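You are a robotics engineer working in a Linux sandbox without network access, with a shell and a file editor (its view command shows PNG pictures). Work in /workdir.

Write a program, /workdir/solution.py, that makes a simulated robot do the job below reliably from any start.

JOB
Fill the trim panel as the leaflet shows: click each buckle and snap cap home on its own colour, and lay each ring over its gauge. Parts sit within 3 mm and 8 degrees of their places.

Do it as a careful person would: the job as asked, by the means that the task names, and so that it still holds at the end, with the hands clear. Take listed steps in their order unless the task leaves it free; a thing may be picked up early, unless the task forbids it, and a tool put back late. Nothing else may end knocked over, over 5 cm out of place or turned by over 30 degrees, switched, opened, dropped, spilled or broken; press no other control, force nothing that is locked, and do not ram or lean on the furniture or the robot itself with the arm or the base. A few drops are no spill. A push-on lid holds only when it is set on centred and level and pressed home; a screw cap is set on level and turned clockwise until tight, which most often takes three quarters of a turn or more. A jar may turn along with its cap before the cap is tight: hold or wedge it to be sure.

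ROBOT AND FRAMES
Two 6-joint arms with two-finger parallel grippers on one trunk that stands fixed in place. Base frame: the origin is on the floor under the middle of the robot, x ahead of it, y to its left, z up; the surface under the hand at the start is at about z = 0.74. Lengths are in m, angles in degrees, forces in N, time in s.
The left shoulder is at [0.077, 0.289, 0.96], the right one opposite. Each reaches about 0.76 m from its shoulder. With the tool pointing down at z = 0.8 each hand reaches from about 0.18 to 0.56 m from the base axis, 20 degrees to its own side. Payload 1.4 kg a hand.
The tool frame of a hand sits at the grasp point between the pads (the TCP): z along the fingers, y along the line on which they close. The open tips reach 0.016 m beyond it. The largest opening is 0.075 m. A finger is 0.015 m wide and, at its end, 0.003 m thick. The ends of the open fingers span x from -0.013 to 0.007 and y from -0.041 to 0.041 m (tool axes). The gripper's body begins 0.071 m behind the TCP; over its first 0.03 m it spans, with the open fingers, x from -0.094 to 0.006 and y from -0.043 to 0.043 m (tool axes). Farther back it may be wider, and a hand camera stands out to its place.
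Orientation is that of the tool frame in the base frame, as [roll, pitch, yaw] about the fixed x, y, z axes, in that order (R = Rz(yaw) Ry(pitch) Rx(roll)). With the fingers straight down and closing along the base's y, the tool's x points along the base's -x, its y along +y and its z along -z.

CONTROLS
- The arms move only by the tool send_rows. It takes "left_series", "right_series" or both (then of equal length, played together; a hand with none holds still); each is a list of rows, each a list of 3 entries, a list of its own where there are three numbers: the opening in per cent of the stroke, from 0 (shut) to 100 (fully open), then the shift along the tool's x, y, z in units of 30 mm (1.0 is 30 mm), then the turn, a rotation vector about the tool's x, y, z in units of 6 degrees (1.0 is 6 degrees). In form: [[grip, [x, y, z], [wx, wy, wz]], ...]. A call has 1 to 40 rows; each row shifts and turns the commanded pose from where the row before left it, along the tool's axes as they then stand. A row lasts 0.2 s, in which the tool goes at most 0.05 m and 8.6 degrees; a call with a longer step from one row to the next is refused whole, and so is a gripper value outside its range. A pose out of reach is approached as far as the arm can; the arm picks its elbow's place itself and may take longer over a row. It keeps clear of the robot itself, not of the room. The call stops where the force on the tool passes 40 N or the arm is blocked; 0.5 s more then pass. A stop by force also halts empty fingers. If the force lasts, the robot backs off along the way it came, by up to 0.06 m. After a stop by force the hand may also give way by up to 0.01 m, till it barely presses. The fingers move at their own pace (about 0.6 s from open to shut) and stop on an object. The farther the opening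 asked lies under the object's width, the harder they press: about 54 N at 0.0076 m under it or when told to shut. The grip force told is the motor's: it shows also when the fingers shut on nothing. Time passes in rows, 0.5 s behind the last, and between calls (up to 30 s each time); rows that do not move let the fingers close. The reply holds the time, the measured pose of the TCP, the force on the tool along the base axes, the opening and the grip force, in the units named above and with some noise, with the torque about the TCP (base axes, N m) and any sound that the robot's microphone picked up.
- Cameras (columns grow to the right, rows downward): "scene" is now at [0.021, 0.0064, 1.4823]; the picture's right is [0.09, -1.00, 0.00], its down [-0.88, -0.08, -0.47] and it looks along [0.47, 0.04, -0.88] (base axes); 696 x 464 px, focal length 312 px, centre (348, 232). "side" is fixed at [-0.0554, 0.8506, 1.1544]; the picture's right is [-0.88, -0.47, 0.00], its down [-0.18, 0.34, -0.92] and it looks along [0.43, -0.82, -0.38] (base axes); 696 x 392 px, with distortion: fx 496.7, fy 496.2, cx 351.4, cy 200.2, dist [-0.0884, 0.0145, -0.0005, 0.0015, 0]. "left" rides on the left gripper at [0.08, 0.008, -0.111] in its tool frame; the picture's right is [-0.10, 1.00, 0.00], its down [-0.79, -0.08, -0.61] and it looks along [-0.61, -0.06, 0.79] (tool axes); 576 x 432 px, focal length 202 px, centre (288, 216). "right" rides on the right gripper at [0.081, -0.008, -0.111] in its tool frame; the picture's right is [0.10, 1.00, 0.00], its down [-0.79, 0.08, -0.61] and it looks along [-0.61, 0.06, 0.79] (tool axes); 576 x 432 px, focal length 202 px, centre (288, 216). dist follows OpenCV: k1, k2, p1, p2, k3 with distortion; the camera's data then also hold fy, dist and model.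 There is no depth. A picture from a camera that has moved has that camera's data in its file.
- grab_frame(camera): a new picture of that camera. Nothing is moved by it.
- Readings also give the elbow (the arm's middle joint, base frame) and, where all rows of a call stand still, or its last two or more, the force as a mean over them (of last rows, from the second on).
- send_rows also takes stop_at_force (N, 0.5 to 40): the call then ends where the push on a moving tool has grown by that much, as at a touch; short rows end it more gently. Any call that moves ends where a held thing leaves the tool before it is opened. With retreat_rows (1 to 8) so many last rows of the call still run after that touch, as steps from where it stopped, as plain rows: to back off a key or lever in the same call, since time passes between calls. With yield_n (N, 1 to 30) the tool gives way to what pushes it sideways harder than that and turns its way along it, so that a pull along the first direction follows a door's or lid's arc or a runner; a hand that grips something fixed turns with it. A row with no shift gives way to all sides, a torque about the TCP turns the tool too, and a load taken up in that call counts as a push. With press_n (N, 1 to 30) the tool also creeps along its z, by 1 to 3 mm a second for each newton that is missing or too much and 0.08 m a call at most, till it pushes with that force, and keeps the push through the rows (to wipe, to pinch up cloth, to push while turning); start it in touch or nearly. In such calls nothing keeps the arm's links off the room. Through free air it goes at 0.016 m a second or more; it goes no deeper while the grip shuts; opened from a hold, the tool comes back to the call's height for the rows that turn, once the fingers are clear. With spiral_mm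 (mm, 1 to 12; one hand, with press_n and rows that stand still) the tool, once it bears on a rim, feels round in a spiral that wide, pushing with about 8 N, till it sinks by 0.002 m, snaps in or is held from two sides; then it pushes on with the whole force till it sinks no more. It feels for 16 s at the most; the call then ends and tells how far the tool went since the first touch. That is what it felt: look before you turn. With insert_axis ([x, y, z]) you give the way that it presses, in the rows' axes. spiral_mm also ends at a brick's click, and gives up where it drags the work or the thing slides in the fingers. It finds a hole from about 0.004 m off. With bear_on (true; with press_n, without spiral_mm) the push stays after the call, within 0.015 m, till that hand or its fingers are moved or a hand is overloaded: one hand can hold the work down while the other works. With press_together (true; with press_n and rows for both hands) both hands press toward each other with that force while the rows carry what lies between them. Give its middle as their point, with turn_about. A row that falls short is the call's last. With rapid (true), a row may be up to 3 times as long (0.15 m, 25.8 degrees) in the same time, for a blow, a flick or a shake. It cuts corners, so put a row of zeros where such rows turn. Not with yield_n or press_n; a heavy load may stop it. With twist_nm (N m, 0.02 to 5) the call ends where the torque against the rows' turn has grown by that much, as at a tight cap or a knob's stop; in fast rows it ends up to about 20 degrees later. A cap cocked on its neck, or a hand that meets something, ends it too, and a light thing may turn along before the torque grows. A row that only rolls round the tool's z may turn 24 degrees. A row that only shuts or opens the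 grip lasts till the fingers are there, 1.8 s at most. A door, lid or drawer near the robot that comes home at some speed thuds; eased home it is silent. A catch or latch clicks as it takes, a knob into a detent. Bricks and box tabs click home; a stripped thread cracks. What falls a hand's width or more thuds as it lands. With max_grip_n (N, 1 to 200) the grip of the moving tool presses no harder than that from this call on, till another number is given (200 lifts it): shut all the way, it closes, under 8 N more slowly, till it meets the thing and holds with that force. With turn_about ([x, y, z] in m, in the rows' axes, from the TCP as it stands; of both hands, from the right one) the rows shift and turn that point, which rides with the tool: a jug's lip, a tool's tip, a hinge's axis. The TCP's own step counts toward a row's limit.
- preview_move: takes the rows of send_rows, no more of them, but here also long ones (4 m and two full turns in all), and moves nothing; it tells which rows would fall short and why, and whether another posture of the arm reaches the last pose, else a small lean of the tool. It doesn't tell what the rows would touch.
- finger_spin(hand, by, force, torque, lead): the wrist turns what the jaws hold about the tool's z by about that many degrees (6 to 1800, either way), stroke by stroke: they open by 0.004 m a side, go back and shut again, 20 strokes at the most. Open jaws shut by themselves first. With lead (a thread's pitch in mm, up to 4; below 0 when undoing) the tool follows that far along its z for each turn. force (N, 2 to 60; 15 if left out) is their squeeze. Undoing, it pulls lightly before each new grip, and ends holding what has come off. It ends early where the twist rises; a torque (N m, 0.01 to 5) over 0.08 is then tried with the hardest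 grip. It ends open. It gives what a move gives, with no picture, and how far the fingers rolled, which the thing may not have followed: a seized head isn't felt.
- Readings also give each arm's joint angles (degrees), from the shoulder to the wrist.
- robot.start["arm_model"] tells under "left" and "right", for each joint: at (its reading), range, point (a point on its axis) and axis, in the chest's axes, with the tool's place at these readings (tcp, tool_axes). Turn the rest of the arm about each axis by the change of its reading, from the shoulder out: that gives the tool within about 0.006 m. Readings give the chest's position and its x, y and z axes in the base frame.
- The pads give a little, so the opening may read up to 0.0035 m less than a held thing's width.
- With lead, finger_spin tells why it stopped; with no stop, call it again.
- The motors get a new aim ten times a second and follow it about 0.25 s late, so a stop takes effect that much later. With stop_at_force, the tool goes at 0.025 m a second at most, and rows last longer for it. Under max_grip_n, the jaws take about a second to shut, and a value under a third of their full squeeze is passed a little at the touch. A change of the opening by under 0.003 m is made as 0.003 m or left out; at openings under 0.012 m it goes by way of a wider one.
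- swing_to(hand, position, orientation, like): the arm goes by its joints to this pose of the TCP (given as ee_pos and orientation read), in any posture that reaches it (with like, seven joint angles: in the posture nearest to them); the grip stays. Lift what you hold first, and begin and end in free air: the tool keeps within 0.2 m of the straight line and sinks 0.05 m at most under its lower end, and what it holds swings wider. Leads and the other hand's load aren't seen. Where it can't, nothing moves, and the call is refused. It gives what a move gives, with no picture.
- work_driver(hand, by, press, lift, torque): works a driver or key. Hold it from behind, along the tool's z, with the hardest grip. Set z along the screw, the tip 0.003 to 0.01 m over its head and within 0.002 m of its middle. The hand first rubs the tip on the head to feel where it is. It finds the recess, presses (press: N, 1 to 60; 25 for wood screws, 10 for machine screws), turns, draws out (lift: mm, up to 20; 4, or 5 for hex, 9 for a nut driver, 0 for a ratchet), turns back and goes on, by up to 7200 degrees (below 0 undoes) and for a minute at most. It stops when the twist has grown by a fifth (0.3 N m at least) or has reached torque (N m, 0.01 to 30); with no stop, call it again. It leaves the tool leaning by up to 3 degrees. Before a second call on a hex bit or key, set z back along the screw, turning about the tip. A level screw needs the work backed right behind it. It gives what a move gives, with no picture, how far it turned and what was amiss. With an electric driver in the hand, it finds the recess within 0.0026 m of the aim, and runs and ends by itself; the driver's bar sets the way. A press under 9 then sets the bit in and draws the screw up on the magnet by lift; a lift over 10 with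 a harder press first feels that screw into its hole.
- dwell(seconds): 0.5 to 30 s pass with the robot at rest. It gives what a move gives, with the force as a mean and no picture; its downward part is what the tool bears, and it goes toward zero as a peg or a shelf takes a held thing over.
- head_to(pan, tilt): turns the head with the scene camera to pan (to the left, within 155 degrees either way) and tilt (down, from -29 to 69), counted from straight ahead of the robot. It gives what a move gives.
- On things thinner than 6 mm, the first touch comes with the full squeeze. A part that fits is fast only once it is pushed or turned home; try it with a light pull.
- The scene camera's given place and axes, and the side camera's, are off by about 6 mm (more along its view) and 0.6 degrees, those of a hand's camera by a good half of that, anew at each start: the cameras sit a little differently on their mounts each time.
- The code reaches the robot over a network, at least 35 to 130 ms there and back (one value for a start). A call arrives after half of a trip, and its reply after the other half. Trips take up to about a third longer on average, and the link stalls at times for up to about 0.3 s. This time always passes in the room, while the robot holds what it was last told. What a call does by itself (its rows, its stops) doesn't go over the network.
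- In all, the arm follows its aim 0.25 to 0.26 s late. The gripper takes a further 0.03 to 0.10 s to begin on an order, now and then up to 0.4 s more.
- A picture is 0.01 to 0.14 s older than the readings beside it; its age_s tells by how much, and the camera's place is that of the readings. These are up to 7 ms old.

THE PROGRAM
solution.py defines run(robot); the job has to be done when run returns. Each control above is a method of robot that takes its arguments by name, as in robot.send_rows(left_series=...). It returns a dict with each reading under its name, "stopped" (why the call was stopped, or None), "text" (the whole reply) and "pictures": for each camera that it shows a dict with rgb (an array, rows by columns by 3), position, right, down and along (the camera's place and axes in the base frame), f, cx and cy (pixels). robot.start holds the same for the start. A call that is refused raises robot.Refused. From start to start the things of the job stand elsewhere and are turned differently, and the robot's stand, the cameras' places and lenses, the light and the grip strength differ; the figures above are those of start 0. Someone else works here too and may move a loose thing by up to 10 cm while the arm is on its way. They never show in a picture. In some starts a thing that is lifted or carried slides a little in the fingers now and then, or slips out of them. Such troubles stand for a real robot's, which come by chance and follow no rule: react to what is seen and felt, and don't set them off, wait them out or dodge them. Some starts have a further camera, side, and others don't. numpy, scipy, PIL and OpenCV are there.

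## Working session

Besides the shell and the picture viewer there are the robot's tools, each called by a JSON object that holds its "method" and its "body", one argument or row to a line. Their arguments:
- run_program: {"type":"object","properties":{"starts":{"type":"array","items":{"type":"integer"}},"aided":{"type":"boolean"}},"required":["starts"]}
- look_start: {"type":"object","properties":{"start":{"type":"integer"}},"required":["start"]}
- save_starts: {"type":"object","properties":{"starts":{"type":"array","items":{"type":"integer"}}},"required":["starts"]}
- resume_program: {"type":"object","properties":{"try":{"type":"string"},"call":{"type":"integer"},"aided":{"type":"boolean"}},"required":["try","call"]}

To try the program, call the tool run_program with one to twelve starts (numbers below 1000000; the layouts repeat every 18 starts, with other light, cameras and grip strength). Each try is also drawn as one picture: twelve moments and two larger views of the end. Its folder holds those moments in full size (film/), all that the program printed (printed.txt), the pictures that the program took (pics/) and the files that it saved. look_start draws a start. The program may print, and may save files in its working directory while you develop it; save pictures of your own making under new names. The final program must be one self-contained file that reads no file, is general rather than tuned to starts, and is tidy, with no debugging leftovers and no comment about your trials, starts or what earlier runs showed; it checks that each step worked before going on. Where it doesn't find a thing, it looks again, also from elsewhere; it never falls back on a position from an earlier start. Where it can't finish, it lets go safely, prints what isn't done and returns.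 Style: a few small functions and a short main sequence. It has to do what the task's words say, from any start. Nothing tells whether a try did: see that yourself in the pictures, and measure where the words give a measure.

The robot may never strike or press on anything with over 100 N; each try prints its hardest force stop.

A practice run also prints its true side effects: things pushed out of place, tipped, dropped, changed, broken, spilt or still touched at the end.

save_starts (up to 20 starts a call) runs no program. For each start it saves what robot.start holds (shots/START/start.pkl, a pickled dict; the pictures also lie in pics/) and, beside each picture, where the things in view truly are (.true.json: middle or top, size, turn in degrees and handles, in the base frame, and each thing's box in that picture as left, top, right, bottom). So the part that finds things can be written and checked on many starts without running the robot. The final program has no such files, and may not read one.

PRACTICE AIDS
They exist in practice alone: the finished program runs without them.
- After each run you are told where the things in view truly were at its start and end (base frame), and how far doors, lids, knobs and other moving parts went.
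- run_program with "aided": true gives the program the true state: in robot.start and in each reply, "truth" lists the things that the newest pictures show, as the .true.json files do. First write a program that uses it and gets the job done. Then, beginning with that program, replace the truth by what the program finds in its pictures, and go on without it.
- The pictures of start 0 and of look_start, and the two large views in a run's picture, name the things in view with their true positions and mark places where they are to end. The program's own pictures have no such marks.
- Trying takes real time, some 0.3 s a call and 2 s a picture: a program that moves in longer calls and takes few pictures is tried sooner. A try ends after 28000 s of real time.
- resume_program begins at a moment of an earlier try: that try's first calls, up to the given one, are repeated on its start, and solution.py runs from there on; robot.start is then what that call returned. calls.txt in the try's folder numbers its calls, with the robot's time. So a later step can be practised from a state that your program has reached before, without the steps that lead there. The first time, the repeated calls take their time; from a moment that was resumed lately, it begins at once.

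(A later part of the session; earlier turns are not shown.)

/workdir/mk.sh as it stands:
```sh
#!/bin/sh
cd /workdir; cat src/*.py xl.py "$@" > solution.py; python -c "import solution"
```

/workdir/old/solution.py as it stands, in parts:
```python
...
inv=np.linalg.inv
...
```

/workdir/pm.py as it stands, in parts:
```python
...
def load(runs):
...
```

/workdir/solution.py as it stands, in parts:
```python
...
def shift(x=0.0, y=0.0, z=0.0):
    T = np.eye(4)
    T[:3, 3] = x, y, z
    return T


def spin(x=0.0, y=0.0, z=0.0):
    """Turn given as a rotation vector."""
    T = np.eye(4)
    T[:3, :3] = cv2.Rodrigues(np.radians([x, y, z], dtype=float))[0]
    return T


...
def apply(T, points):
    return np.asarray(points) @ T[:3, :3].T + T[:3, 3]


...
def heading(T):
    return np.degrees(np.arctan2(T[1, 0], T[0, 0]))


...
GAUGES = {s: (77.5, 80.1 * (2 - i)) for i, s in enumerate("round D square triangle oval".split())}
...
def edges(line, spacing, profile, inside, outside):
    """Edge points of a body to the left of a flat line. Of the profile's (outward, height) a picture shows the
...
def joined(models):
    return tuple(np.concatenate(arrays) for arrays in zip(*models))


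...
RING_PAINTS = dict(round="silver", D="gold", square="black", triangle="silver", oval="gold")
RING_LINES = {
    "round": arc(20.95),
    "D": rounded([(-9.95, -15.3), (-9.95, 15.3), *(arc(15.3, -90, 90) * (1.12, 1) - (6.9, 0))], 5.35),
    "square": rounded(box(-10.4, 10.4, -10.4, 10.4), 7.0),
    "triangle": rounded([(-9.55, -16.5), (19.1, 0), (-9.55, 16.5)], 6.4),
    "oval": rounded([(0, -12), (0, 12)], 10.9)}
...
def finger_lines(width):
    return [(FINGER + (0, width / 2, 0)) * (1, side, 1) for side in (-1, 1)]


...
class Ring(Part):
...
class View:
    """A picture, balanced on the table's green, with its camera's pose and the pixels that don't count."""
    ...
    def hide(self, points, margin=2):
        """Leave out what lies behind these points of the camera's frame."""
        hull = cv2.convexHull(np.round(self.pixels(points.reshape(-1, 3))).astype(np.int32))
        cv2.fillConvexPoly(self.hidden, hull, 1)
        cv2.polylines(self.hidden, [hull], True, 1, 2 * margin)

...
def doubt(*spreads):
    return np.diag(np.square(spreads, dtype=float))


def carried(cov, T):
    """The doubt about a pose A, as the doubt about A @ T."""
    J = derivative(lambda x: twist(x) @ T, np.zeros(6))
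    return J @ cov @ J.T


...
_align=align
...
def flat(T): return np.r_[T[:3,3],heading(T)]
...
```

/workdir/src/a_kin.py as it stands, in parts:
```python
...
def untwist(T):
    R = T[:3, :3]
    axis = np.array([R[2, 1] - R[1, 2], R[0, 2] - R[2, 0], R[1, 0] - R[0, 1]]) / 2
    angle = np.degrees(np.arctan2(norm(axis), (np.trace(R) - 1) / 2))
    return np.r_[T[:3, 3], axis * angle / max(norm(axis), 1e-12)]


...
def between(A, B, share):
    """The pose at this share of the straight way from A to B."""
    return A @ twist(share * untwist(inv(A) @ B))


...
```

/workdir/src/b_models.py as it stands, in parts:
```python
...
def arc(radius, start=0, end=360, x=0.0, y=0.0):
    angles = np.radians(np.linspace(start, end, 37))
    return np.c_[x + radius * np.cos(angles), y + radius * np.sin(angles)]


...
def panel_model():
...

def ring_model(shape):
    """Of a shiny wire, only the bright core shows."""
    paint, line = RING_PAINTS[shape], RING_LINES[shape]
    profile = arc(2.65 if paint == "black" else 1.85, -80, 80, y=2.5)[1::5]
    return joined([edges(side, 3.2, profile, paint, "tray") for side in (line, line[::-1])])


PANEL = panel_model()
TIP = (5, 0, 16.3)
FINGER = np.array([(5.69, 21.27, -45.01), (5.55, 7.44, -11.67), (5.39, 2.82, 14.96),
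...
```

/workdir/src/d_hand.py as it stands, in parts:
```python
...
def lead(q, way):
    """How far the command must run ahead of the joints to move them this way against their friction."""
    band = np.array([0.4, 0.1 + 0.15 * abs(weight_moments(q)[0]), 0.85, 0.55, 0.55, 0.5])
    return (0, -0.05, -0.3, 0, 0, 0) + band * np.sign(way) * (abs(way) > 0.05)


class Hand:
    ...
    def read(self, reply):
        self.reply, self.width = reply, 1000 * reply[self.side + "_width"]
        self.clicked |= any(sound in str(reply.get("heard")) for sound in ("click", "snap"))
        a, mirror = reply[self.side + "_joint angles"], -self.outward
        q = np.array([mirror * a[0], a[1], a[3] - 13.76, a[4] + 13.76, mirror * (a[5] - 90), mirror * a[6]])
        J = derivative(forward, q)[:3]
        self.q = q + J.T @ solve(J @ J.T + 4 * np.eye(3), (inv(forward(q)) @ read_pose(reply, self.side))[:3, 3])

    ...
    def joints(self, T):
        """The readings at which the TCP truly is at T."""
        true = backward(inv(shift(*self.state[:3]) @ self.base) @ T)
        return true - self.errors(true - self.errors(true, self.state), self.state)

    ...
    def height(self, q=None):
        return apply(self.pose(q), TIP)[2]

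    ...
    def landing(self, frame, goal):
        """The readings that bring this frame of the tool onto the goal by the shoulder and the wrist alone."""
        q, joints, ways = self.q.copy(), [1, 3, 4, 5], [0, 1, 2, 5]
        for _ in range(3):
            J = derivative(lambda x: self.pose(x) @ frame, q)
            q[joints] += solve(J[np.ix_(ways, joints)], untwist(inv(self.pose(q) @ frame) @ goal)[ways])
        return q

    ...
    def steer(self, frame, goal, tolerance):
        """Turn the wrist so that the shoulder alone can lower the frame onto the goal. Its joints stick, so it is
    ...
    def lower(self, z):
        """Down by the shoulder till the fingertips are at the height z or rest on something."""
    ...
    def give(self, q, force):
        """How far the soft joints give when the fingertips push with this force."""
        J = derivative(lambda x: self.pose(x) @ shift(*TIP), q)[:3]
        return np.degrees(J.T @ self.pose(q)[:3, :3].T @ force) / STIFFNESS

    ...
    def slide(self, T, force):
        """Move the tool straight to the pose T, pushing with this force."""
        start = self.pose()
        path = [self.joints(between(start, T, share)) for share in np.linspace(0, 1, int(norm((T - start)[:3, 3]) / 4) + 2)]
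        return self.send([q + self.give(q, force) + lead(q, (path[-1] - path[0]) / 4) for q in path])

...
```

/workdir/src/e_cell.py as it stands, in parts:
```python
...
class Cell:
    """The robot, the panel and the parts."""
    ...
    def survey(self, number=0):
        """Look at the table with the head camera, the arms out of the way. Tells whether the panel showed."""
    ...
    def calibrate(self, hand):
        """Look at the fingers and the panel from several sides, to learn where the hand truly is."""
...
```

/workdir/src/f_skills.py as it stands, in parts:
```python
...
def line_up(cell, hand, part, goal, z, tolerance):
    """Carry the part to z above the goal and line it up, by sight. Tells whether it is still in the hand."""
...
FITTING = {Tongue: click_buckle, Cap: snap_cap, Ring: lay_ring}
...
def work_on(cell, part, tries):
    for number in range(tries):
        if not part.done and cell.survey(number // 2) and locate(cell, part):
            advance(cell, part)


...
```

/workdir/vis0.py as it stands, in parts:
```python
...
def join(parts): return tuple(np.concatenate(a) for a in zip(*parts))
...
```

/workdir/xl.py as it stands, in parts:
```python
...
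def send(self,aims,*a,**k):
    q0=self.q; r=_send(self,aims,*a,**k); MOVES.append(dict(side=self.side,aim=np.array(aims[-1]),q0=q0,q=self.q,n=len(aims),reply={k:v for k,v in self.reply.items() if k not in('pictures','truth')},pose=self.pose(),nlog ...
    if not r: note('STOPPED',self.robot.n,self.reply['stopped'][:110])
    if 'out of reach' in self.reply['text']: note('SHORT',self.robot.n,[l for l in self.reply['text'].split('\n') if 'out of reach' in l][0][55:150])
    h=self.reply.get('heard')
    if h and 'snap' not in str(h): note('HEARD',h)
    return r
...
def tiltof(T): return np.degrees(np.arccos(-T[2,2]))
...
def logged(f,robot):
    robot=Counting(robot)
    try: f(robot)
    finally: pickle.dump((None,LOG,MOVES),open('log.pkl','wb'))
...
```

View /workdir/v/a.png

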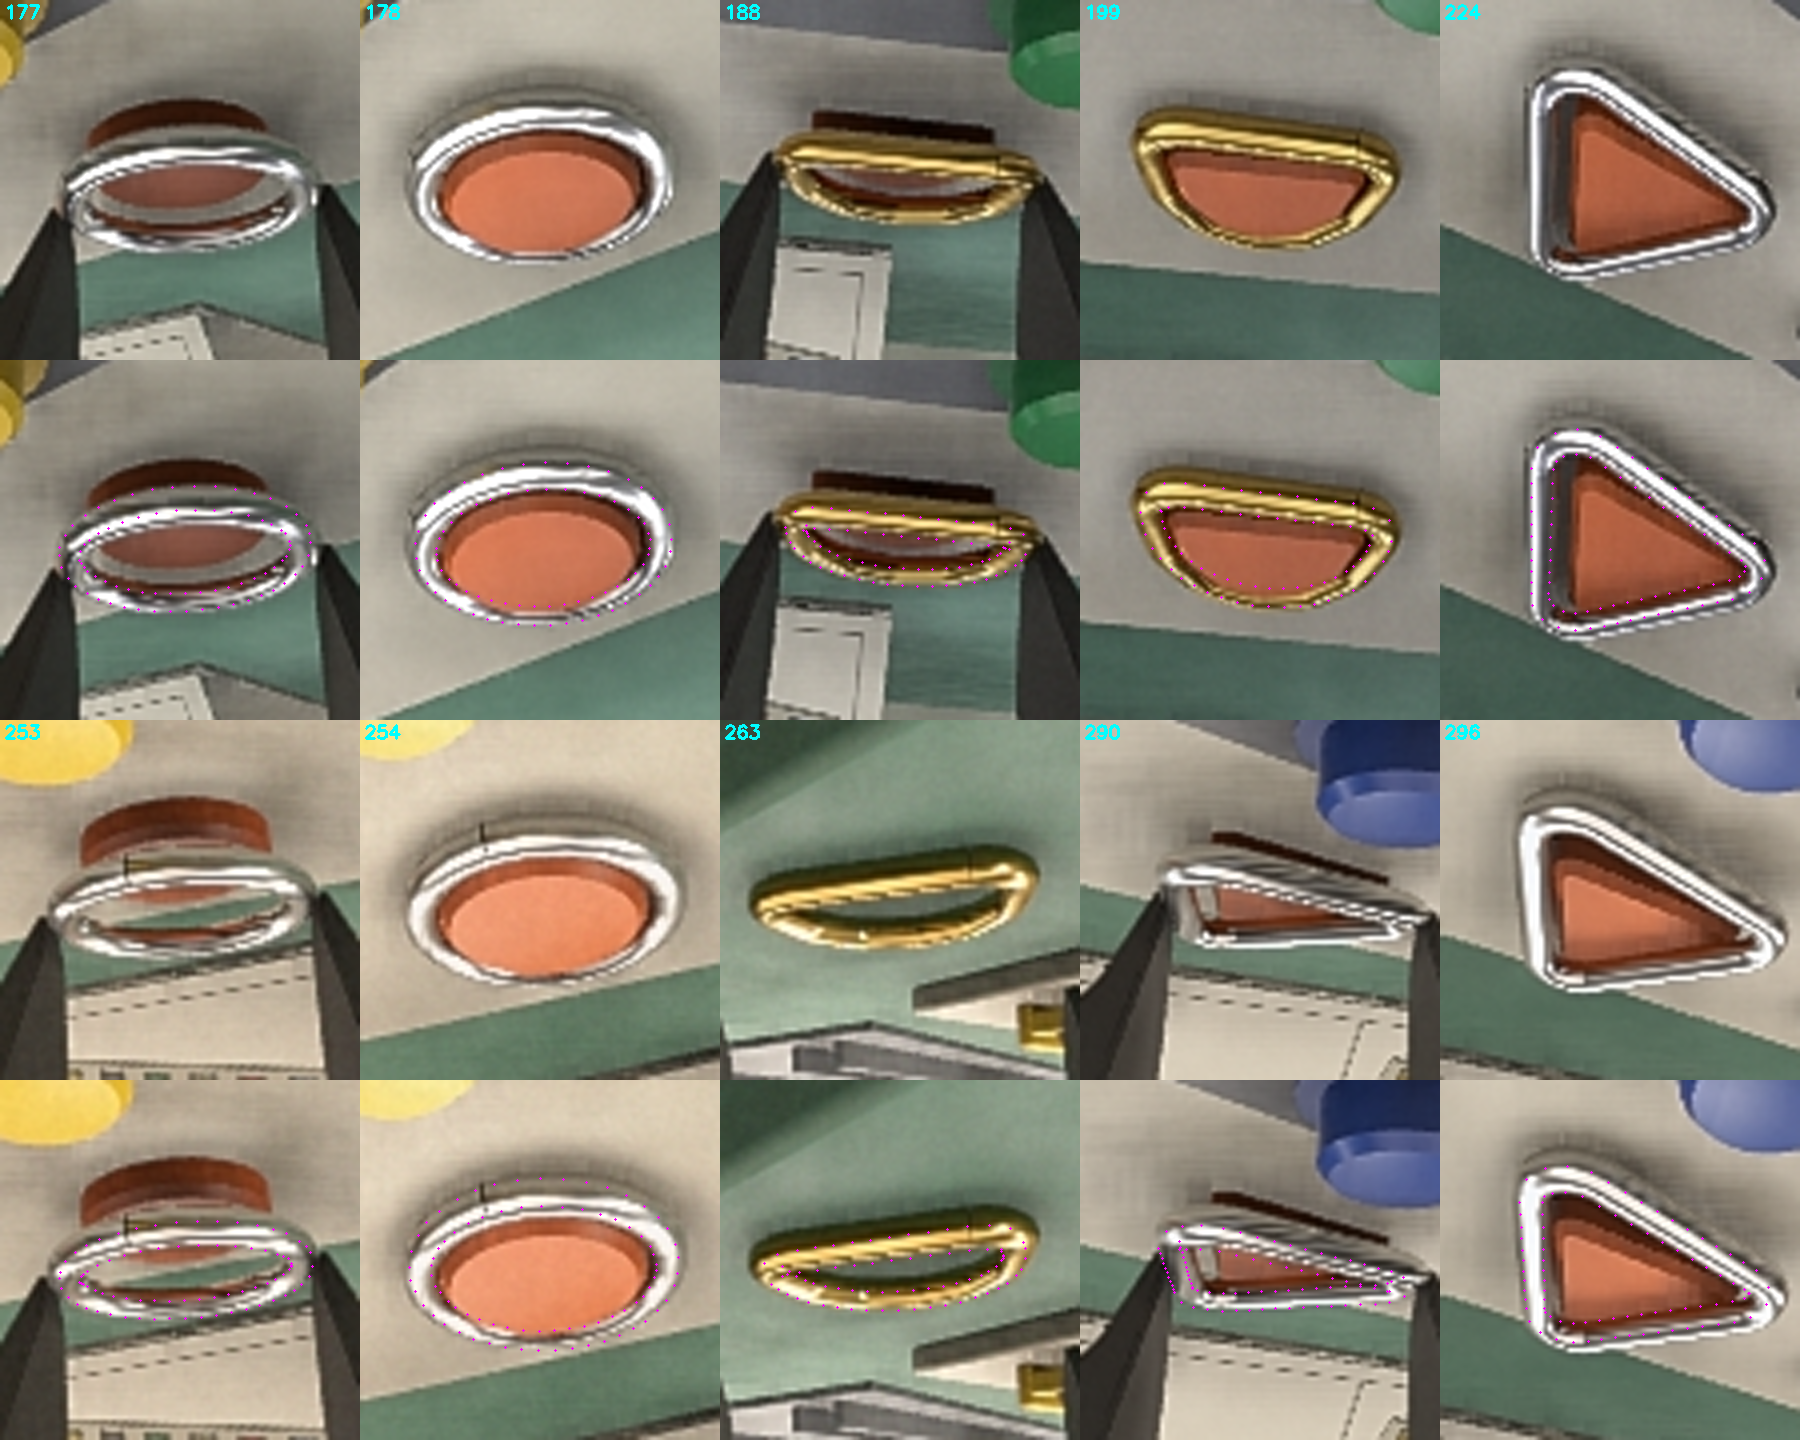

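```bash
cd /workdir && cat > rs.py <<'EOF'
# ring samples with truth -> ringset.pkl
from solution import *
names=dict(round='round ring',D='d-shaped ring',square='square ring',triangle='triangle ring',oval='oval ring')
def panel_truth(L):
    best=None
    for l in L[::-1]:
        ts=[t for t in (l['pic'].get('truth') or []) if t['name']=='snap cap' and abs(t['centre'][2]-0.756)<0.0011]
        if len(ts)==5:
            P=1000*np.array(sorted([t['centre'][:2] for t in ts],key=lambda p:-p[1])); d=np.polyfit(P[:,1],P[:,0],1)
            yaw=-np.degrees(np.arctan(d[0])); return shift(*P.mean(0),748)@spin(z=yaw)@shift(-18.4,-66.1*0.5)
if __name__=='__main__':
  S=[]
  for run in sys.argv[1:] if 0 else __import__('sys').argv[1:]:
    _,L,M=pickle.load(open('runs/%s/log.pkl'%run,'rb')); P=panel_truth(L); print(run,flat(P))
    rings={s:Ring(s) for s in GAUGES}; first=[i for i,l in enumerate(L) if len([t for t in l['pic']['truth'] or [] if t['name']=='snap cap' and abs(t['centre'][2]-0.756)<0.0011])==5][0]
    for i,l in enumerate(L):
        if i<first+5 or not l['aligns'] or not l['fits']: continue
        E=l['pose']@l['aligns'][-1][2]
        for s,n in names.items():
            for t in l['pic']['truth']:
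                if t['name']==n:
                    c=apply(inv(P),1000*np.array(t['centre']))
                    if norm(c[:2]-E[:2,3])<12 and l['fits'][0][2]>0.7:
                        S.append(dict(run=run,i=i,shape=s,c=c,yaw=t['yaw']+90-heading(P),tilt=t['tilt'],l=l,E=E))
  pickle.dump(S,open('ringset.pkl','wb')); print(len(S))
  for s in S[::6]: print(s['run'],s['i'],s['shape'],s['c'],'%.0f'%s['yaw'],s['tilt'],flat(s['E']),s['l']['held'] is not None)
EOF
./mk.sh; python rs.py 025_start0 027_start1 027_start8 027_start13 | cut -c1-130
```

```text
025_start0 [444.6  49.9 748.    0. ]
027_start1 [ 544.6 -100.1  748.     0. ]
027_start8 [594.6 -50.  748.   -0. ]
027_start13 [594.6 -50.  748.   -0. ]
311
025_start0 82 round [ -23.6 -360.9    9. ] 7 0 [ -22.5 -360.7    6.9   -0. ] False
025_start0 96 square [  47.4 -264.     9. ] 7 0 [  46.6 -263.8    7.1    7.2] False
025_start0 102 square [81.4  2.  10. ] -1 1 [79.7  1.9  8.4 -0.1] True
025_start0 108 square [78.4  0.   3. ] -1 0 [78.2  0.2  0.4 -0.5] False
025_start0 117 triangle [ 81.4 -80.   14. ] 1 2 [ 80.5 -78.2  10.8   0.3] True
025_start0 123 oval [  79.4 -158.    14. ] -0 1 [  81.5 -158.    12.     0.3] True
027_start1 165 round [-167.6   96.1   -5. ] 69 0 [-163.6   92.5   -7.7  -45. ] False
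027_start1 175 round [ 77.4 162.   12. ] 85 1 [ 80.4 160.2   9.1 -29.6] True
027_start1 182 D [ -79.6 -288.9    9. ] 9 0 [ -73.1 -287.7    6.8    9.2] False
027_start1 188 D [72.4 81.  11. ] -0 1 [79.8 81.2  8.  -0.1] True
027_start1 194 D [70.4 82.  13. ] -0 0 [80.1 82.2  8.9  0.3] True
027_start1 201 oval [   2.4 -275.9    9. ] 9 0 [  -9.5 -274.7   -7.1 -171.8] False
027_start1 208 square [  84.4 -263.     9. ] 9 0 [  83.9 -262.8    7.1    8.5] False
027_start1 214 square [79.4  0.  14. ] -0 1 [80.6  0.7 11.6  0.1] True
027_start1 222 triangle [ 77.4 -78.   15. ] 119 2 [ 83.5 -79.2  12.7  -0.5] True
027_start1 232 oval [  77.4 -161.    12. ] 1 1 [  81.  -161.     9.7    1.9] True
027_start1 242 round [ 77.4 160.    3. ] 85 0 [ 79.9 158.4  -0.1   0. ] False
027_start1 248 round [ 78.4 160.    3. ] 85 0 [ 80.7 159.1   0.2  -1.2] False
027_start1 255 round [ 74.4 162.    9. ] 86 1 [ 78.7 159.7   6.3 -30. ] True
027_start1 261 round [ 77.4 160.    3. ] 86 0 [ 80.5 158.7   0.3 -30. ] False
027_start1 267 round [ 77.4 160.    3. ] 86 0 [ 79.9 158.8   0.   -1.2] False
027_start1 273 round [ 76.4 161.   13. ] 87 1 [ 80.4 159.7  11.5 -30.1] True
027_start1 279 D [77.4 80.   3. ] -3 0 [83.3 81.  -0.2 -1.4] False
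027_start1 285 D [71.4 79.   8. ] -0 5 [80.  81.   5.2  0. ] True
027_start1 291 D [72.4 78.   9. ] -1 5 [78.8 79.   5.5  0.7] True
027_start1 300 D [68.4 79.  10. ] 2 1 [78.6 80.1  5.8  0.2] True
027_start1 306 D [66.4 81.  13. ] -1 1 [78.2 81.1  7.1  0.4] True
027_start8 225 round [   3.4 -391.     9. ] -13 0 [   5.9 -392.8    6.9    0. ] False
027_start8 236 round [ 74.4 161.1  12. ] 61 3 [ 82.3 157.3   8.9 -15.5] True
027_start8 243 round [ 74.4 161.1  11. ] 61 7 [ 78.2 160.6   8.7 -15. ] True
027_start8 252 round [ 75.4 161.1  13. ] 61 0 [ 79.4 160.5  10.2 -15.4] True
027_start8 272 oval [  27.4 -297.9    9. ] -13 0 [  34.4 -298.4    6.4  -14.3] False
027_start8 293 triangle [ 74.4 -84.9   9. ] -2 0 [ 79.3 -81.3   6.2  -1.8] True
027_start8 311 round [ 78.4 160.1   3. ] 61 0 [ 81.7 158.5  -0.    0. ] False
027_start8 317 round [ 77.4 160.1   3. ] 60 0 [ 82.7 158.6   0.6   1.6] False
027_start8 323 round [ 73.4 162.1   9. ] 60 4 [ 78.7 160.1   6.5 -15.4] True
027_start8 329 round [ 78.4 160.1  10. ] 60 10 [ 79.9 159.7   8.  -15.2] True
027_start8 339 round [ 74.4 163.1   9. ] 60 4 [ 77.3 162.6   7.1 -15. ] True
027_start8 345 round [ 77.4 160.1   3. ] 60 0 [ 80.5 158.5   0.    0. ] False
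027_start8 351 round [ 74.4 161.1   8. ] 59 5 [ 76.4 160.9   6.2 -15.2] True
027_start8 357 round [ 77.4 160.1   3. ] 59 0 [ 82.6 158.9   0.2 -15. ] False
027_start8 363 round [ 76.4 160.1   4. ] 60 1 [ 80.8 158.7   1.6 -15.2] True
027_start8 371 triangle [ 75.4 -83.9   7. ] 0 9 [  77.1  -79.5    3.1 -122.7] False
027_start13 170 D [ -34.6 -318.     9. ] -1 0 [ -32.9 -318.5    6.4   -1.3] False
027_start13 192 square [80.4 -1.9  9. ] -4 1 [79.9 -1.3  6.6 -1.8] True
027_start13 199 triangle [ -32.6 -406.     9. ] -1 0 [ -31.5 -402.     6.5   -0.6] False
027_start13 209 oval [  48.4 -316.9    9. ] -1 0 [  51.3 -317.1    6.6   -1.4] False
027_start13 220 round [ 77.4 160.1   3. ] 75 0 [ 81.2 159.2   0.6 -15. ] False
027_start13 226 round [ 74.4 161.1  12. ] 75 1 [ 79.5 159.5  10.1 -14.6] True
027_start13 232 round [ 77.4 160.1   3. ] 75 0 [ 81.4 158.9   0.7 -15. ] False
027_start13 238 round [ 75.4 160.1  10. ] 75 5 [ 80.6 158.9   8.2 -15. ] True
027_start13 244 round [ 76.4 160.1  12. ] 75 5 [ 79.9 159.1   9.9 -15. ] True
```

```bash
cd /workdir && cat > re1.py <<'EOF'
from solution import *
import solution as so, collections
S=pickle.load(open('ringset.pkl','rb'))
def true_pose(s):
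    z=s['c'][2]-2.8
    if s['l']['held'] is None: z=min((6.5,-8,0),key=lambda v:abs(v-z))
    return shift(*s['c'][:2],z)@spin(z=s['yaw'])@shift(-dict(triangle=4.3).get(s['shape'],0))
def view_of(s):
    l=s['l']; v=View(l['pic'],l['pose'])
    for line in finger_lines(l['width']): v.hide(apply(inv(l['mount']),line),3)
    v.hidden[280:,130:460]=1; return v
def dome(r=2.5,k=1.0):
    d=np.radians(np.linspace(-85,85,8)); h=np.sin(np.pi/4+d/2); hp=0.5*np.cos(np.pi/4+d/2)
    P=r*np.c_[h*np.cos(d)-hp*np.sin(d),h*np.sin(d)+hp*np.cos(d)]
    return k*P+(1-k)*r*np.c_[np.cos(d),np.sin(d)]+(0,2.5)
def model(shape,profile,paint=None,out='tray'):
    line=RING_LINES[shape]; return joined([edges(side,3.2,profile,paint or RING_PAINTS[shape],out) for side in (line,line[::-1])])
def evaluate(make,shapes,tag,offs=(0,)):
    res=collections.defaultdict(list)
    for s in S:
        if s['tilt']>1 or s['shape'] not in shapes: continue
        if 'v' not in s: s['v']=view_of(s)
        v=s['v']; T=true_pose(s); m=make(s['shape']); held=s['l']['held'] is not None
        d=T[:3,3]-v.pose[:3,3]; el=np.degrees(np.arctan2(-d[2],norm(d[:2]))); F=spin(z=np.degrees(np.arctan2(d[1],d[0])))
        for o in offs:
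            T0=shift(*(o*F[:3,0]))@T
            cov=doubt(2.5,1,1,1,3,4 if s['shape']!='round' else .01) if held else doubt(3,3,.5,.3,.3,3 if s['shape']!='round' else .01)
            A=inv(T0)@shift(*T0[:3,3])@F; cov=carried(cov,inv(A)) if held else cov
            pose,_,share=so._align(v,m,inv(v.pose)@T0,cov)
            e=F[:3,:3].T@((v.pose@pose)[:3,3]-T[:3,3]); res[(s['shape'],'held' if held else 'home' if abs(T[2,3])<.1 else 'lying','lo' if el<28 else 'hi')].append(np.r_[e,100*share])
    print(tag)
    for k in sorted(res): a=np.array(res[k]); print('   %-26s n%3d'%(' '.join(k),len(a)),'mean',a.mean(0),'sd',a.std(0)[:3])
if __name__=='__main__':
    evaluate(ring_model,GAUGES,'old')
    evaluate(lambda s:model(s,dome()),('round','D','triangle','oval'),'dome')
EOF
time python re1.py
```

```text
old
   D held lo                  n 22 mean [ 3.1  0.4  0.4 80.9] sd [1.5 0.6 0.5]
   D home hi                  n  3 mean [ 2.6  0.1 -0.  76.8] sd [1.5 0.6 0.1]
   D home lo                  n  6 mean [ 5.7  0.  -0.1 68.9] sd [0.3 0.3 0.1]
   D lying hi                 n 13 mean [ 2.1 -0.2 -0.  92.3] sd [0.5 0.6 0.1]
   D lying lo                 n  3 mean [ 4.1  0.3  0.6 84.6] sd [2.3 0.5 0.3]
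   oval held hi               n  8 mean [ 3.  -0.2  0.6 89.3] sd [0.5 0.3 0.1]
   oval held lo               n  4 mean [ 0.8  0.3 -0.7 91.1] sd [0.  0.1 0.1]
   oval home hi               n  2 mean [ 2.4 -0.1 -0.1 77.1] sd [0.9 0.2 0.1]
   oval lying hi              n 13 mean [ 2.2  0.4  0.3 90.2] sd [0.5 0.3 0.1]
   round held lo              n 31 mean [ 2.4  0.1  0.5 72.9] sd [1.5 0.4 0.4]
   round home hi              n 25 mean [ 2.8  0.1  0.2 78.4] sd [0.6 0.4 0.1]
   round home lo              n 30 mean [ 3.6  0.3  0.4 66.8] sd [0.9 0.3 0.2]
   round lying hi             n 10 mean [ 2.7  0.   0.3 84.9] sd [1.  0.5 0.2]
   round lying lo             n  1 mean [ 5.5  0.4  0.2 63.4] sd [0. 0. 0.]
   square held lo             n 16 mean [ 0.7  0.4  0.3 90.7] sd [1.  0.6 0.3]
   square home hi             n  2 mean [-0.5  0.4  0.8 73.1] sd [0.4 0.2 0.1]
   square home lo             n  1 mean [-0.6 -0.   0.8 82.5] sd [0. 0. 0.]
   square lying hi            n  5 mean [-0.5  0.2  0.4 92. ] sd [0.2 0.3 0.1]
   square lying lo            n  3 mean [-0.6  0.6  0.5 90. ] sd [0.2 0.3 0.1]
   triangle held hi           n  5 mean [ 1.5  0.8  0.6 85.7] sd [1.4 0.6 0.5]
   triangle held lo           n  8 mean [ 3.5 -0.3  0.8 76. ] sd [0.9 0.6 0.3]
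   triangle home hi           n  1 mean [ 2.4  0.2  0.1 85.2] sd [0. 0. 0.]
   triangle lying hi          n  3 mean [ 2.4  0.1  0.2 98.5] sd [0.3 0.2 0.2]
   triangle lying lo          n  4 mean [ 5.9 -0.6  0.3 79.5] sd [0.7 0.6 0. ]
dome
   D held lo                  n 22 mean [ 2.   0.1  0.4 89.3] sd [0.5 0.3 0.3]
   D home hi                  n  3 mean [ 2.6  0.2 -0.2 75.9] sd [0.1 0.6 0.2]
   D home lo                  n  6 mean [ 3.8  0.  -0.1 74.8] sd [0.2 0.3 0.1]
   D lying hi                 n 13 mean [ 1.4 -0.2 -0.2 93.1] sd [0.4 0.6 0.1]
   D lying lo                 n  3 mean [ 3.8 -0.2  0.3 85.1] sd [0.4 0.4 0.1]
   oval held hi               n  8 mean [ 1.4 -0.3  0.5 95.6] sd [0.5 0.3 0.1]
   oval held lo               n  4 mean [ 0.9 -0.1  1.4 85.5] sd [0.2 0.4 0. ]
   oval home hi               n  2 mean [ 1.5 -0.1 -0.  83.3] sd [0.8 0.1 0.1]
   oval lying hi              n 13 mean [ 1.1  0.3  0.2 94. ] sd [0.3 0.3 0.1]
   round held lo              n 31 mean [ 1.5  0.   0.3 85. ] sd [1.  0.3 0.4]
   round home hi              n 25 mean [ 1.7 -0.   0.  86.1] sd [0.3 0.3 0.1]
   round home lo              n 30 mean [ 2.6  0.2  0.1 76.1] sd [1.  0.3 0.2]
   round lying hi             n 10 mean [ 1.9  0.   0.1 85.4] sd [0.7 0.5 0.1]
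   round lying lo             n  1 mean [ 3.8  0.4  0.  73.2] sd [0. 0. 0.]
   triangle held hi           n  5 mean [ 1.8 -0.   0.3 88.4] sd [0.6 0.3 0.2]
   triangle held lo           n  8 mean [ 2.3  0.2  0.3 92.6] sd [0.7 0.4 0.3]
   triangle home hi           n  1 mean [ 1.8  0.1 -0.1 86.4] sd [0. 0. 0.]
   triangle lying hi          n  3 mean [ 1.6  0.1  0.1 97.7] sd [0.4 0.2 0.2]
   triangle lying lo          n  4 mean [ 3.6 -0.7  0.2 88.9] sd [1.4 0.2 0.2]
real	0m32.574s
user	0m30.783s
sys	0m2.836s
```

```bash
cd /workdir && cat > re2.py <<'EOF'
from re1 import *
for r,z in ((2.5,3.3),(2.8,3.0),(3.0,3.0)):
    evaluate(lambda s:model(s,dome(r)+(0,z-2.5)),('round','D','triangle','oval'),'dome r%.1f z%.1f'%(r,z))
for r,z in ((2.65,3.0),(2.9,2.9)):
    evaluate(lambda s:model(s,arc(r,-80,80,y=z)[1::5]),('square',),'sq r%.1f z%.1f'%(r,z))
EOF
python re2.py | awk '{if($1=="dome"||$1=="sq")print; else if ($0!~/n  [1-3] /) print}'
```

```text
dome r2.5 z3.3
   D held lo                  n 22 mean [ 1.   0.  -0.1 89.2] sd [0.3 0.4 0.3]
   D home lo                  n  6 mean [ 2.4  0.2 -0.3 73.9] sd [0.2 0.4 0.1]
   D lying hi                 n 13 mean [ 0.8 -0.2 -0.4 91.9] sd [0.4 0.6 0.1]
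   oval held hi               n  8 mean [ 0.6 -0.3  0.1 95.2] sd [0.5 0.2 0.1]
   oval held lo               n  4 mean [ 0.1 -0.   0.9 85.5] sd [0.1 0.3 0.1]
   oval lying hi              n 13 mean [ 0.3  0.3 -0.  93.8] sd [0.2 0.3 0.1]
   round held lo              n 31 mean [ 0.8 -0.  -0.2 84.1] sd [1.  0.4 0.4]
   round home hi              n 25 mean [ 0.8 -0.1 -0.2 85.6] sd [0.4 0.3 0.1]
   round home lo              n 30 mean [ 1.7  0.2 -0.3 74.8] sd [0.8 0.3 0.2]
   round lying hi             n 10 mean [ 1.3  0.  -0.1 85.5] sd [0.6 0.5 0.1]
   triangle held hi           n  5 mean [ 1.1 -0.  -0.1 88.4] sd [0.5 0.3 0.1]
   triangle held lo           n  8 mean [ 1.4  0.2 -0.2 90.8] sd [0.6 0.4 0.3]
   triangle lying lo          n  4 mean [ 2.5 -0.6 -0.1 86.9] sd [1.3 0.3 0.2]
dome r2.8 z3.0
   D held lo                  n 22 mean [ 1.7  0.3 -0.2 87.2] sd [0.4 0.4 0.2]
   D home lo                  n  6 mean [ 3.3  0.2 -0.5 69.5] sd [0.2 0.3 0.2]
   D lying hi                 n 13 mean [ 1.  -0.2 -0.4 88.8] sd [0.4 0.6 0.2]
   oval held hi               n  8 mean [ 1.2 -0.2  0.  93.1] sd [0.3 0.3 0.1]
   oval held lo               n  4 mean [ 0.7 -0.1  0.9 93.1] sd [0.2 0.3 0.1]
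   oval lying hi              n 13 mean [ 0.7  0.4 -0.1 92.3] sd [0.3 0.4 0.1]
   round held lo              n 31 mean [ 1.5  0.3 -0.3 78.5] sd [1.2 0.4 0.5]
   round home hi              n 25 mean [ 0.9  0.1 -0.1 78. ] sd [0.3 0.4 0.1]
   round home lo              n 30 mean [ 2.   0.3 -0.3 68.7] sd [1.  0.3 0.3]
   round lying hi             n 10 mean [ 1.5  0.1 -0.  84.9] sd [0.6 0.5 0.1]
   triangle held hi           n  5 mean [ 2.1  0.7 -0.6 84.9] sd [0.5 0.3 0.1]
   triangle held lo           n  8 mean [ 2.1  0.1 -0.3 87.2] sd [0.5 0.5 0.4]
   triangle lying lo          n  4 mean [ 3.2 -0.7 -0.3 80.4] sd [1.1 0.3 0.1]
dome r3.0 z3.0
   D held lo                  n 22 mean [ 1.7  0.2 -0.3 82.8] sd [0.5 0.7 0.3]
   D home lo                  n  6 mean [ 2.1  0.4 -0.4 66. ] sd [1.5 0.5 0.2]
   D lying hi                 n 13 mean [ 0.9 -0.2 -0.3 84.8] sd [0.4 0.6 0.2]
   oval held hi               n  8 mean [ 1.1 -0.2 -0.  84.4] sd [0.5 0.3 0.2]
   oval held lo               n  4 mean [ 1.  -0.3  0.8 92.5] sd [0.1 0.1 0.1]
   oval lying hi              n 13 mean [ 0.8  0.4 -0.2 86.4] sd [0.3 0.4 0.1]
   round held lo              n 31 mean [ 1.3  0.4 -0.4 73.5] sd [1.1 0.5 0.4]
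   round home hi              n 25 mean [ 0.7  0.2 -0.1 75. ] sd [0.4 0.5 0.1]
   round home lo              n 30 mean [ 2.2  0.4 -0.1 63.9] sd [1.4 0.4 0.4]
   round lying hi             n 10 mean [ 1.4  0.2 -0.  82.4] sd [0.4 0.5 0.1]
   triangle held hi           n  5 mean [ 0.9  0.7 -0.3 78.1] sd [1.4 0.4 0.4]
   triangle held lo           n  8 mean [ 2.2  0.  -0.4 79.5] sd [0.4 0.8 0.4]
   triangle lying lo          n  4 mean [ 3.1 -0.9 -0.2 73.9] sd [0.5 0.4 0.2]
sq r2.6 z3.0
   square held lo             n 16 mean [ 0.4  0.4 -0.1 90.7] sd [1.  0.7 0.3]
   square lying hi            n  5 mean [-0.9  0.2  0.2 92. ] sd [0.2 0.3 0.2]
sq r2.9 z2.9
   square held lo             n 16 mean [ 0.8  0.5  0.1 82.7] sd [1.5 0.6 0.7]
   square lying hi            n  5 mean [-0.3  0.2  0.1 92.5] sd [0.2 0.3 0.1]
```

```bash
cd /workdir && cat > re2.py <<'EOF'
from re1 import *
for r,z in ((2.5,3.7),(2.2,3.7),(2.2,4.1)):
    evaluate(lambda s:model(s,dome(r)+(0,z-2.5)),('round','D','triangle','oval'),'dome r%.1f z%.1f'%(r,z))
evaluate(lambda s:model(s,dome(2.3)+(0,3.8-2.5)),('round','D','triangle','oval'),'dome offs',(-3,3))
EOF
python re2.py | awk '{if($1=="dome"||$1=="sq")print; else if ($0!~/n  [1-3] /) print}'
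```

```text
dome r2.5 z3.7
   D held lo                  n 22 mean [ 0.5 -0.  -0.3 89.2] sd [0.3 0.4 0.3]
   D home lo                  n  6 mean [ 1.8  0.3 -0.4 73.9] sd [0.2 0.4 0.1]
   D lying hi                 n 13 mean [ 0.5 -0.2 -0.5 90.4] sd [0.4 0.6 0.2]
   oval held hi               n  8 mean [ 0.2 -0.3 -0.1 95.4] sd [0.5 0.3 0.1]
   oval held lo               n  4 mean [-0.3  0.   0.6 85.9] sd [0.1 0.3 0.1]
   oval lying hi              n 13 mean [-0.   0.3 -0.1 93.9] sd [0.2 0.3 0.1]
   round held lo              n 31 mean [ 0.4 -0.  -0.6 83.8] sd [1.  0.4 0.3]
   round home hi              n 25 mean [ 0.3 -0.1 -0.3 84.8] sd [0.4 0.3 0.2]
   round home lo              n 30 mean [ 1.2  0.2 -0.5 73.9] sd [0.8 0.3 0.2]
   round lying hi             n 10 mean [ 1.   0.  -0.2 85.1] sd [0.5 0.5 0.2]
   triangle held hi           n  5 mean [ 0.7 -0.1 -0.3 89.1] sd [0.5 0.3 0.1]
   triangle held lo           n  8 mean [ 1.   0.2 -0.5 90.1] sd [0.6 0.4 0.3]
   triangle lying lo          n  4 mean [ 1.9 -0.5 -0.3 86.6] sd [1.3 0.3 0.2]
dome r2.2 z3.7
   D held lo                  n 22 mean [ 0.  -0.3 -0.  88.9] sd [0.5 0.4 0.2]
   D home lo                  n  6 mean [ 1.7  0.  -0.2 78.5] sd [0.2 0.4 0.1]
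   D lying hi                 n 13 mean [ 0.5 -0.2 -0.3 88.6] sd [0.5 0.6 0.2]
   oval held hi               n  8 mean [-0.5 -0.6  0.4 93.7] sd [0.3 0.4 0.1]
   oval held lo               n  4 mean [ 0.  -0.5  0.5 80.2] sd [0.2 0.2 0.1]
   oval lying hi              n 13 mean [-0.1  0.3 -0.  92.6] sd [0.2 0.3 0. ]
   round held lo              n 31 mean [-0.1 -0.3 -0.2 82.7] sd [0.7 0.4 0.3]
   round home hi              n 25 mean [ 0.4 -0.2 -0.2 88.3] sd [0.5 0.3 0.2]
   round home lo              n 30 mean [ 0.9  0.1 -0.2 75.7] sd [0.6 0.3 0.2]
   round lying hi             n 10 mean [ 0.9 -0.1 -0.1 88.7] sd [0.4 0.5 0.1]
   triangle held hi           n  5 mean [ 0.4 -0.2  0.  90.3] sd [0.4 0.3 0.2]
   triangle held lo           n  8 mean [ 0.6  0.6 -0.2 81.5] sd [0.8 0.2 0.3]
   triangle lying lo          n  4 mean [ 1.9 -0.4 -0.1 83. ] sd [1.2 0.2 0.2]
dome r2.2 z4.1
   D held lo                  n 22 mean [-0.4 -0.2 -0.3 89. ] sd [0.6 0.4 0.2]
   D home lo                  n  6 mean [ 1.2  0.1 -0.4 77. ] sd [0.1 0.4 0.1]
   D lying hi                 n 13 mean [ 0.2 -0.2 -0.4 87.4] sd [0.5 0.5 0.2]
   oval held hi               n  8 mean [-0.9 -0.6  0.2 93.4] sd [0.3 0.4 0.1]
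   oval held lo               n  4 mean [-0.7 -0.4  0.3 80.4] sd [0.2 0.3 0.2]
   oval lying hi              n 13 mean [-0.4  0.3 -0.2 92.8] sd [0.2 0.4 0.1]
   round held lo              n 31 mean [-0.4 -0.3 -0.4 82.8] sd [0.7 0.3 0.3]
   round home hi              n 25 mean [-0.1 -0.2 -0.3 87.5] sd [0.5 0.3 0.2]
   round home lo              n 30 mean [ 0.4  0.  -0.4 74.9] sd [0.6 0.4 0.2]
   round lying hi             n 10 mean [ 0.6 -0.1 -0.2 87.9] sd [0.4 0.5 0.2]
   triangle held hi           n  5 mean [-0.1 -0.2 -0.1 89. ] sd [0.3 0.3 0.1]
   triangle held lo           n  8 mean [ 0.3  0.7 -0.5 81.5] sd [0.8 0.3 0.3]
   triangle lying lo          n  4 mean [ 1.3 -0.4 -0.2 81.5] sd [1.2 0.2 0.2]
dome offs
   D held lo                  n 44 mean [-0.  -0.2 -0.2 90.4] sd [1.6 0.4 0.6]
   D home hi                  n  6 mean [ 0.2  0.2 -0.3 70.2] sd [1.2 0.4 0.2]
   D home lo                  n 12 mean [ 1.7  0.1 -0.4 77.3] sd [0.4 0.4 0.2]
   D lying hi                 n 26 mean [ 0.4 -0.2 -0.4 90.2] sd [0.5 0.6 0.2]
   D lying lo                 n  6 mean [ 1.9 -0.4 -0.  83.6] sd [0.3 0.4 0.1]
   oval held hi               n 16 mean [-0.4 -0.5  0.2 95.4] sd [1.2 0.3 0.5]
   oval held lo               n  8 mean [-0.4 -0.1  0.6 83. ] sd [1.7 0.4 0.6]
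   oval home hi               n  4 mean [ 0.4 -0.3 -0.2 87.2] sd [0.5 0.3 0.1]
   oval lying hi              n 26 mean [-0.1  0.3 -0.1 93.4] sd [0.2 0.3 0.1]
   round held lo              n 62 mean [-0.1 -0.2 -0.3 83.9] sd [1.7 0.4 0.5]
   round home hi              n 50 mean [ 0.2 -0.2 -0.2 87.4] sd [0.5 0.3 0.2]
   round home lo              n 60 mean [ 0.9  0.1 -0.4 75.3] sd [0.7 0.3 0.2]
   round lying hi             n 20 mean [ 0.9 -0.1 -0.2 86.8] sd [0.4 0.5 0.2]
   triangle held hi           n 10 mean [ 0.3 -0.2 -0.1 90.5] sd [1.1 0.3 0.5]
   triangle held lo           n 16 mean [ 0.8  0.6 -0.4 86.4] sd [2.2 0.5 0.6]
   triangle lying hi          n  6 mean [ 0.5  0.1 -0.1 93.2] sd [0.5 0.1 0.2]
   triangle lying lo          n  8 mean [ 1.8 -0.5 -0.2 84.2] sd [1.3 0.2 0.2]
```

```bash
cd /workdir && python - <<'EOF'
import re
s=open('src/b_models.py').read()
old=s[s.index('def ring_model(shape):'):s.index('PANEL = panel_model()')]
new='''def ring_model(shape):
    """Of a shiny wire only the crown shows, as its lower part mirrors what it lies on."""
    paint, line = RING_PAINTS[shape], RING_LINES[shape]
    crown = [(1.15, 3.85), (1.35, 3.95), (1.55, 4.2), (1.63, 4.65), (1.5, 5.15), (1.2, 5.65), (0.7, 6), (0.1, 6.15)]
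    profile = arc(2.7, -80, 80, y=2.9)[1::5] if paint == "black" else crown
    return joined([edges(side, 3.2, profile, paint, "tray") for side in (line, line[::-1])])


'''
open('src/b_models.py','w').write(s.replace(old,new))
EOF
cat > x12.py <<'EOF'
def sway_slide(h,T,force,step,sway,period):
    start=h.pose(); path=[h.joints(between(start,T,s)) for s in np.linspace(0,1,int(norm((T-start)[:3,3])/step)+2)]
    way=path[-1]-path[0]
    return h.send([q+h.give(q,np.add(force,(0,sway*np.sin(2*np.pi*(i+.5)/period)*h.outward,0)))+lead(q,way/4) for i,q in enumerate(path)])
VAR={'V0':(4,0,4,.5,-1.5),'V1':(2,1.5,4,.5,-1.5),'V2':(2,3,4,.5,-1.5),'V3':(1.5,1.6,6,.5,-1.5),'V4':(2,2.2,4,1,-.7)}
def trial(cell,hand,part,goal):
    for bias in (0,-2,2):
      for name,(step,sway,period,fx,fz) in VAR.items():
        g=goal@shift(y=bias); start=g@shift(x=-30)
        if not _line_up(cell,hand,part,start,9,0.6): return False
        hand.lower(hand.height(hand.landing(hand.held,start))); hand.steer(hand.held,start,0.6)
        o=lambda: untwist(inv(goal)@hand.pose()@hand.held); a=o()
        sway_slide(hand,g@shift(x=-6)@inv(hand.held),(fx,0,fz),step,sway,period); b=o()
        print('TRIAL',hand.side,'tilt %.0f'%tiltof(hand.pose()),name,bias,a[[0,1,2,4]],b[[0,1,2,4]])
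        hand.slide(goal@shift(x=-32)@inv(hand.held),(-.5,0,0))
        if o()[0]>-27: hand.slide(goal@shift(x=-34)@inv(hand.held),(-1.5,0,0))
    raise StopIteration
_line_up=line_up.__closure__[[c.cell_contents.__name__ if callable(c.cell_contents) else '' for c in line_up.__closure__].index('line_up')].cell_contents
FITTING[Tongue]=trial
def job(robot):
    cell=Cell(robot); cell.survey()
    for hand in cell.hands: cell.calibrate(hand)
    y=cell.panel[1,3]; x=cell.panel[0,3]
    part=cell.parts[5 if x>570 else 1 if x>500 else 3]
    try: work_on(cell,part,4)
    except StopIteration: pass
def run(robot): logged(job,robot)
EOF
./mk.sh x12.py; python -c "import solution"
```

```text
(no output)
```

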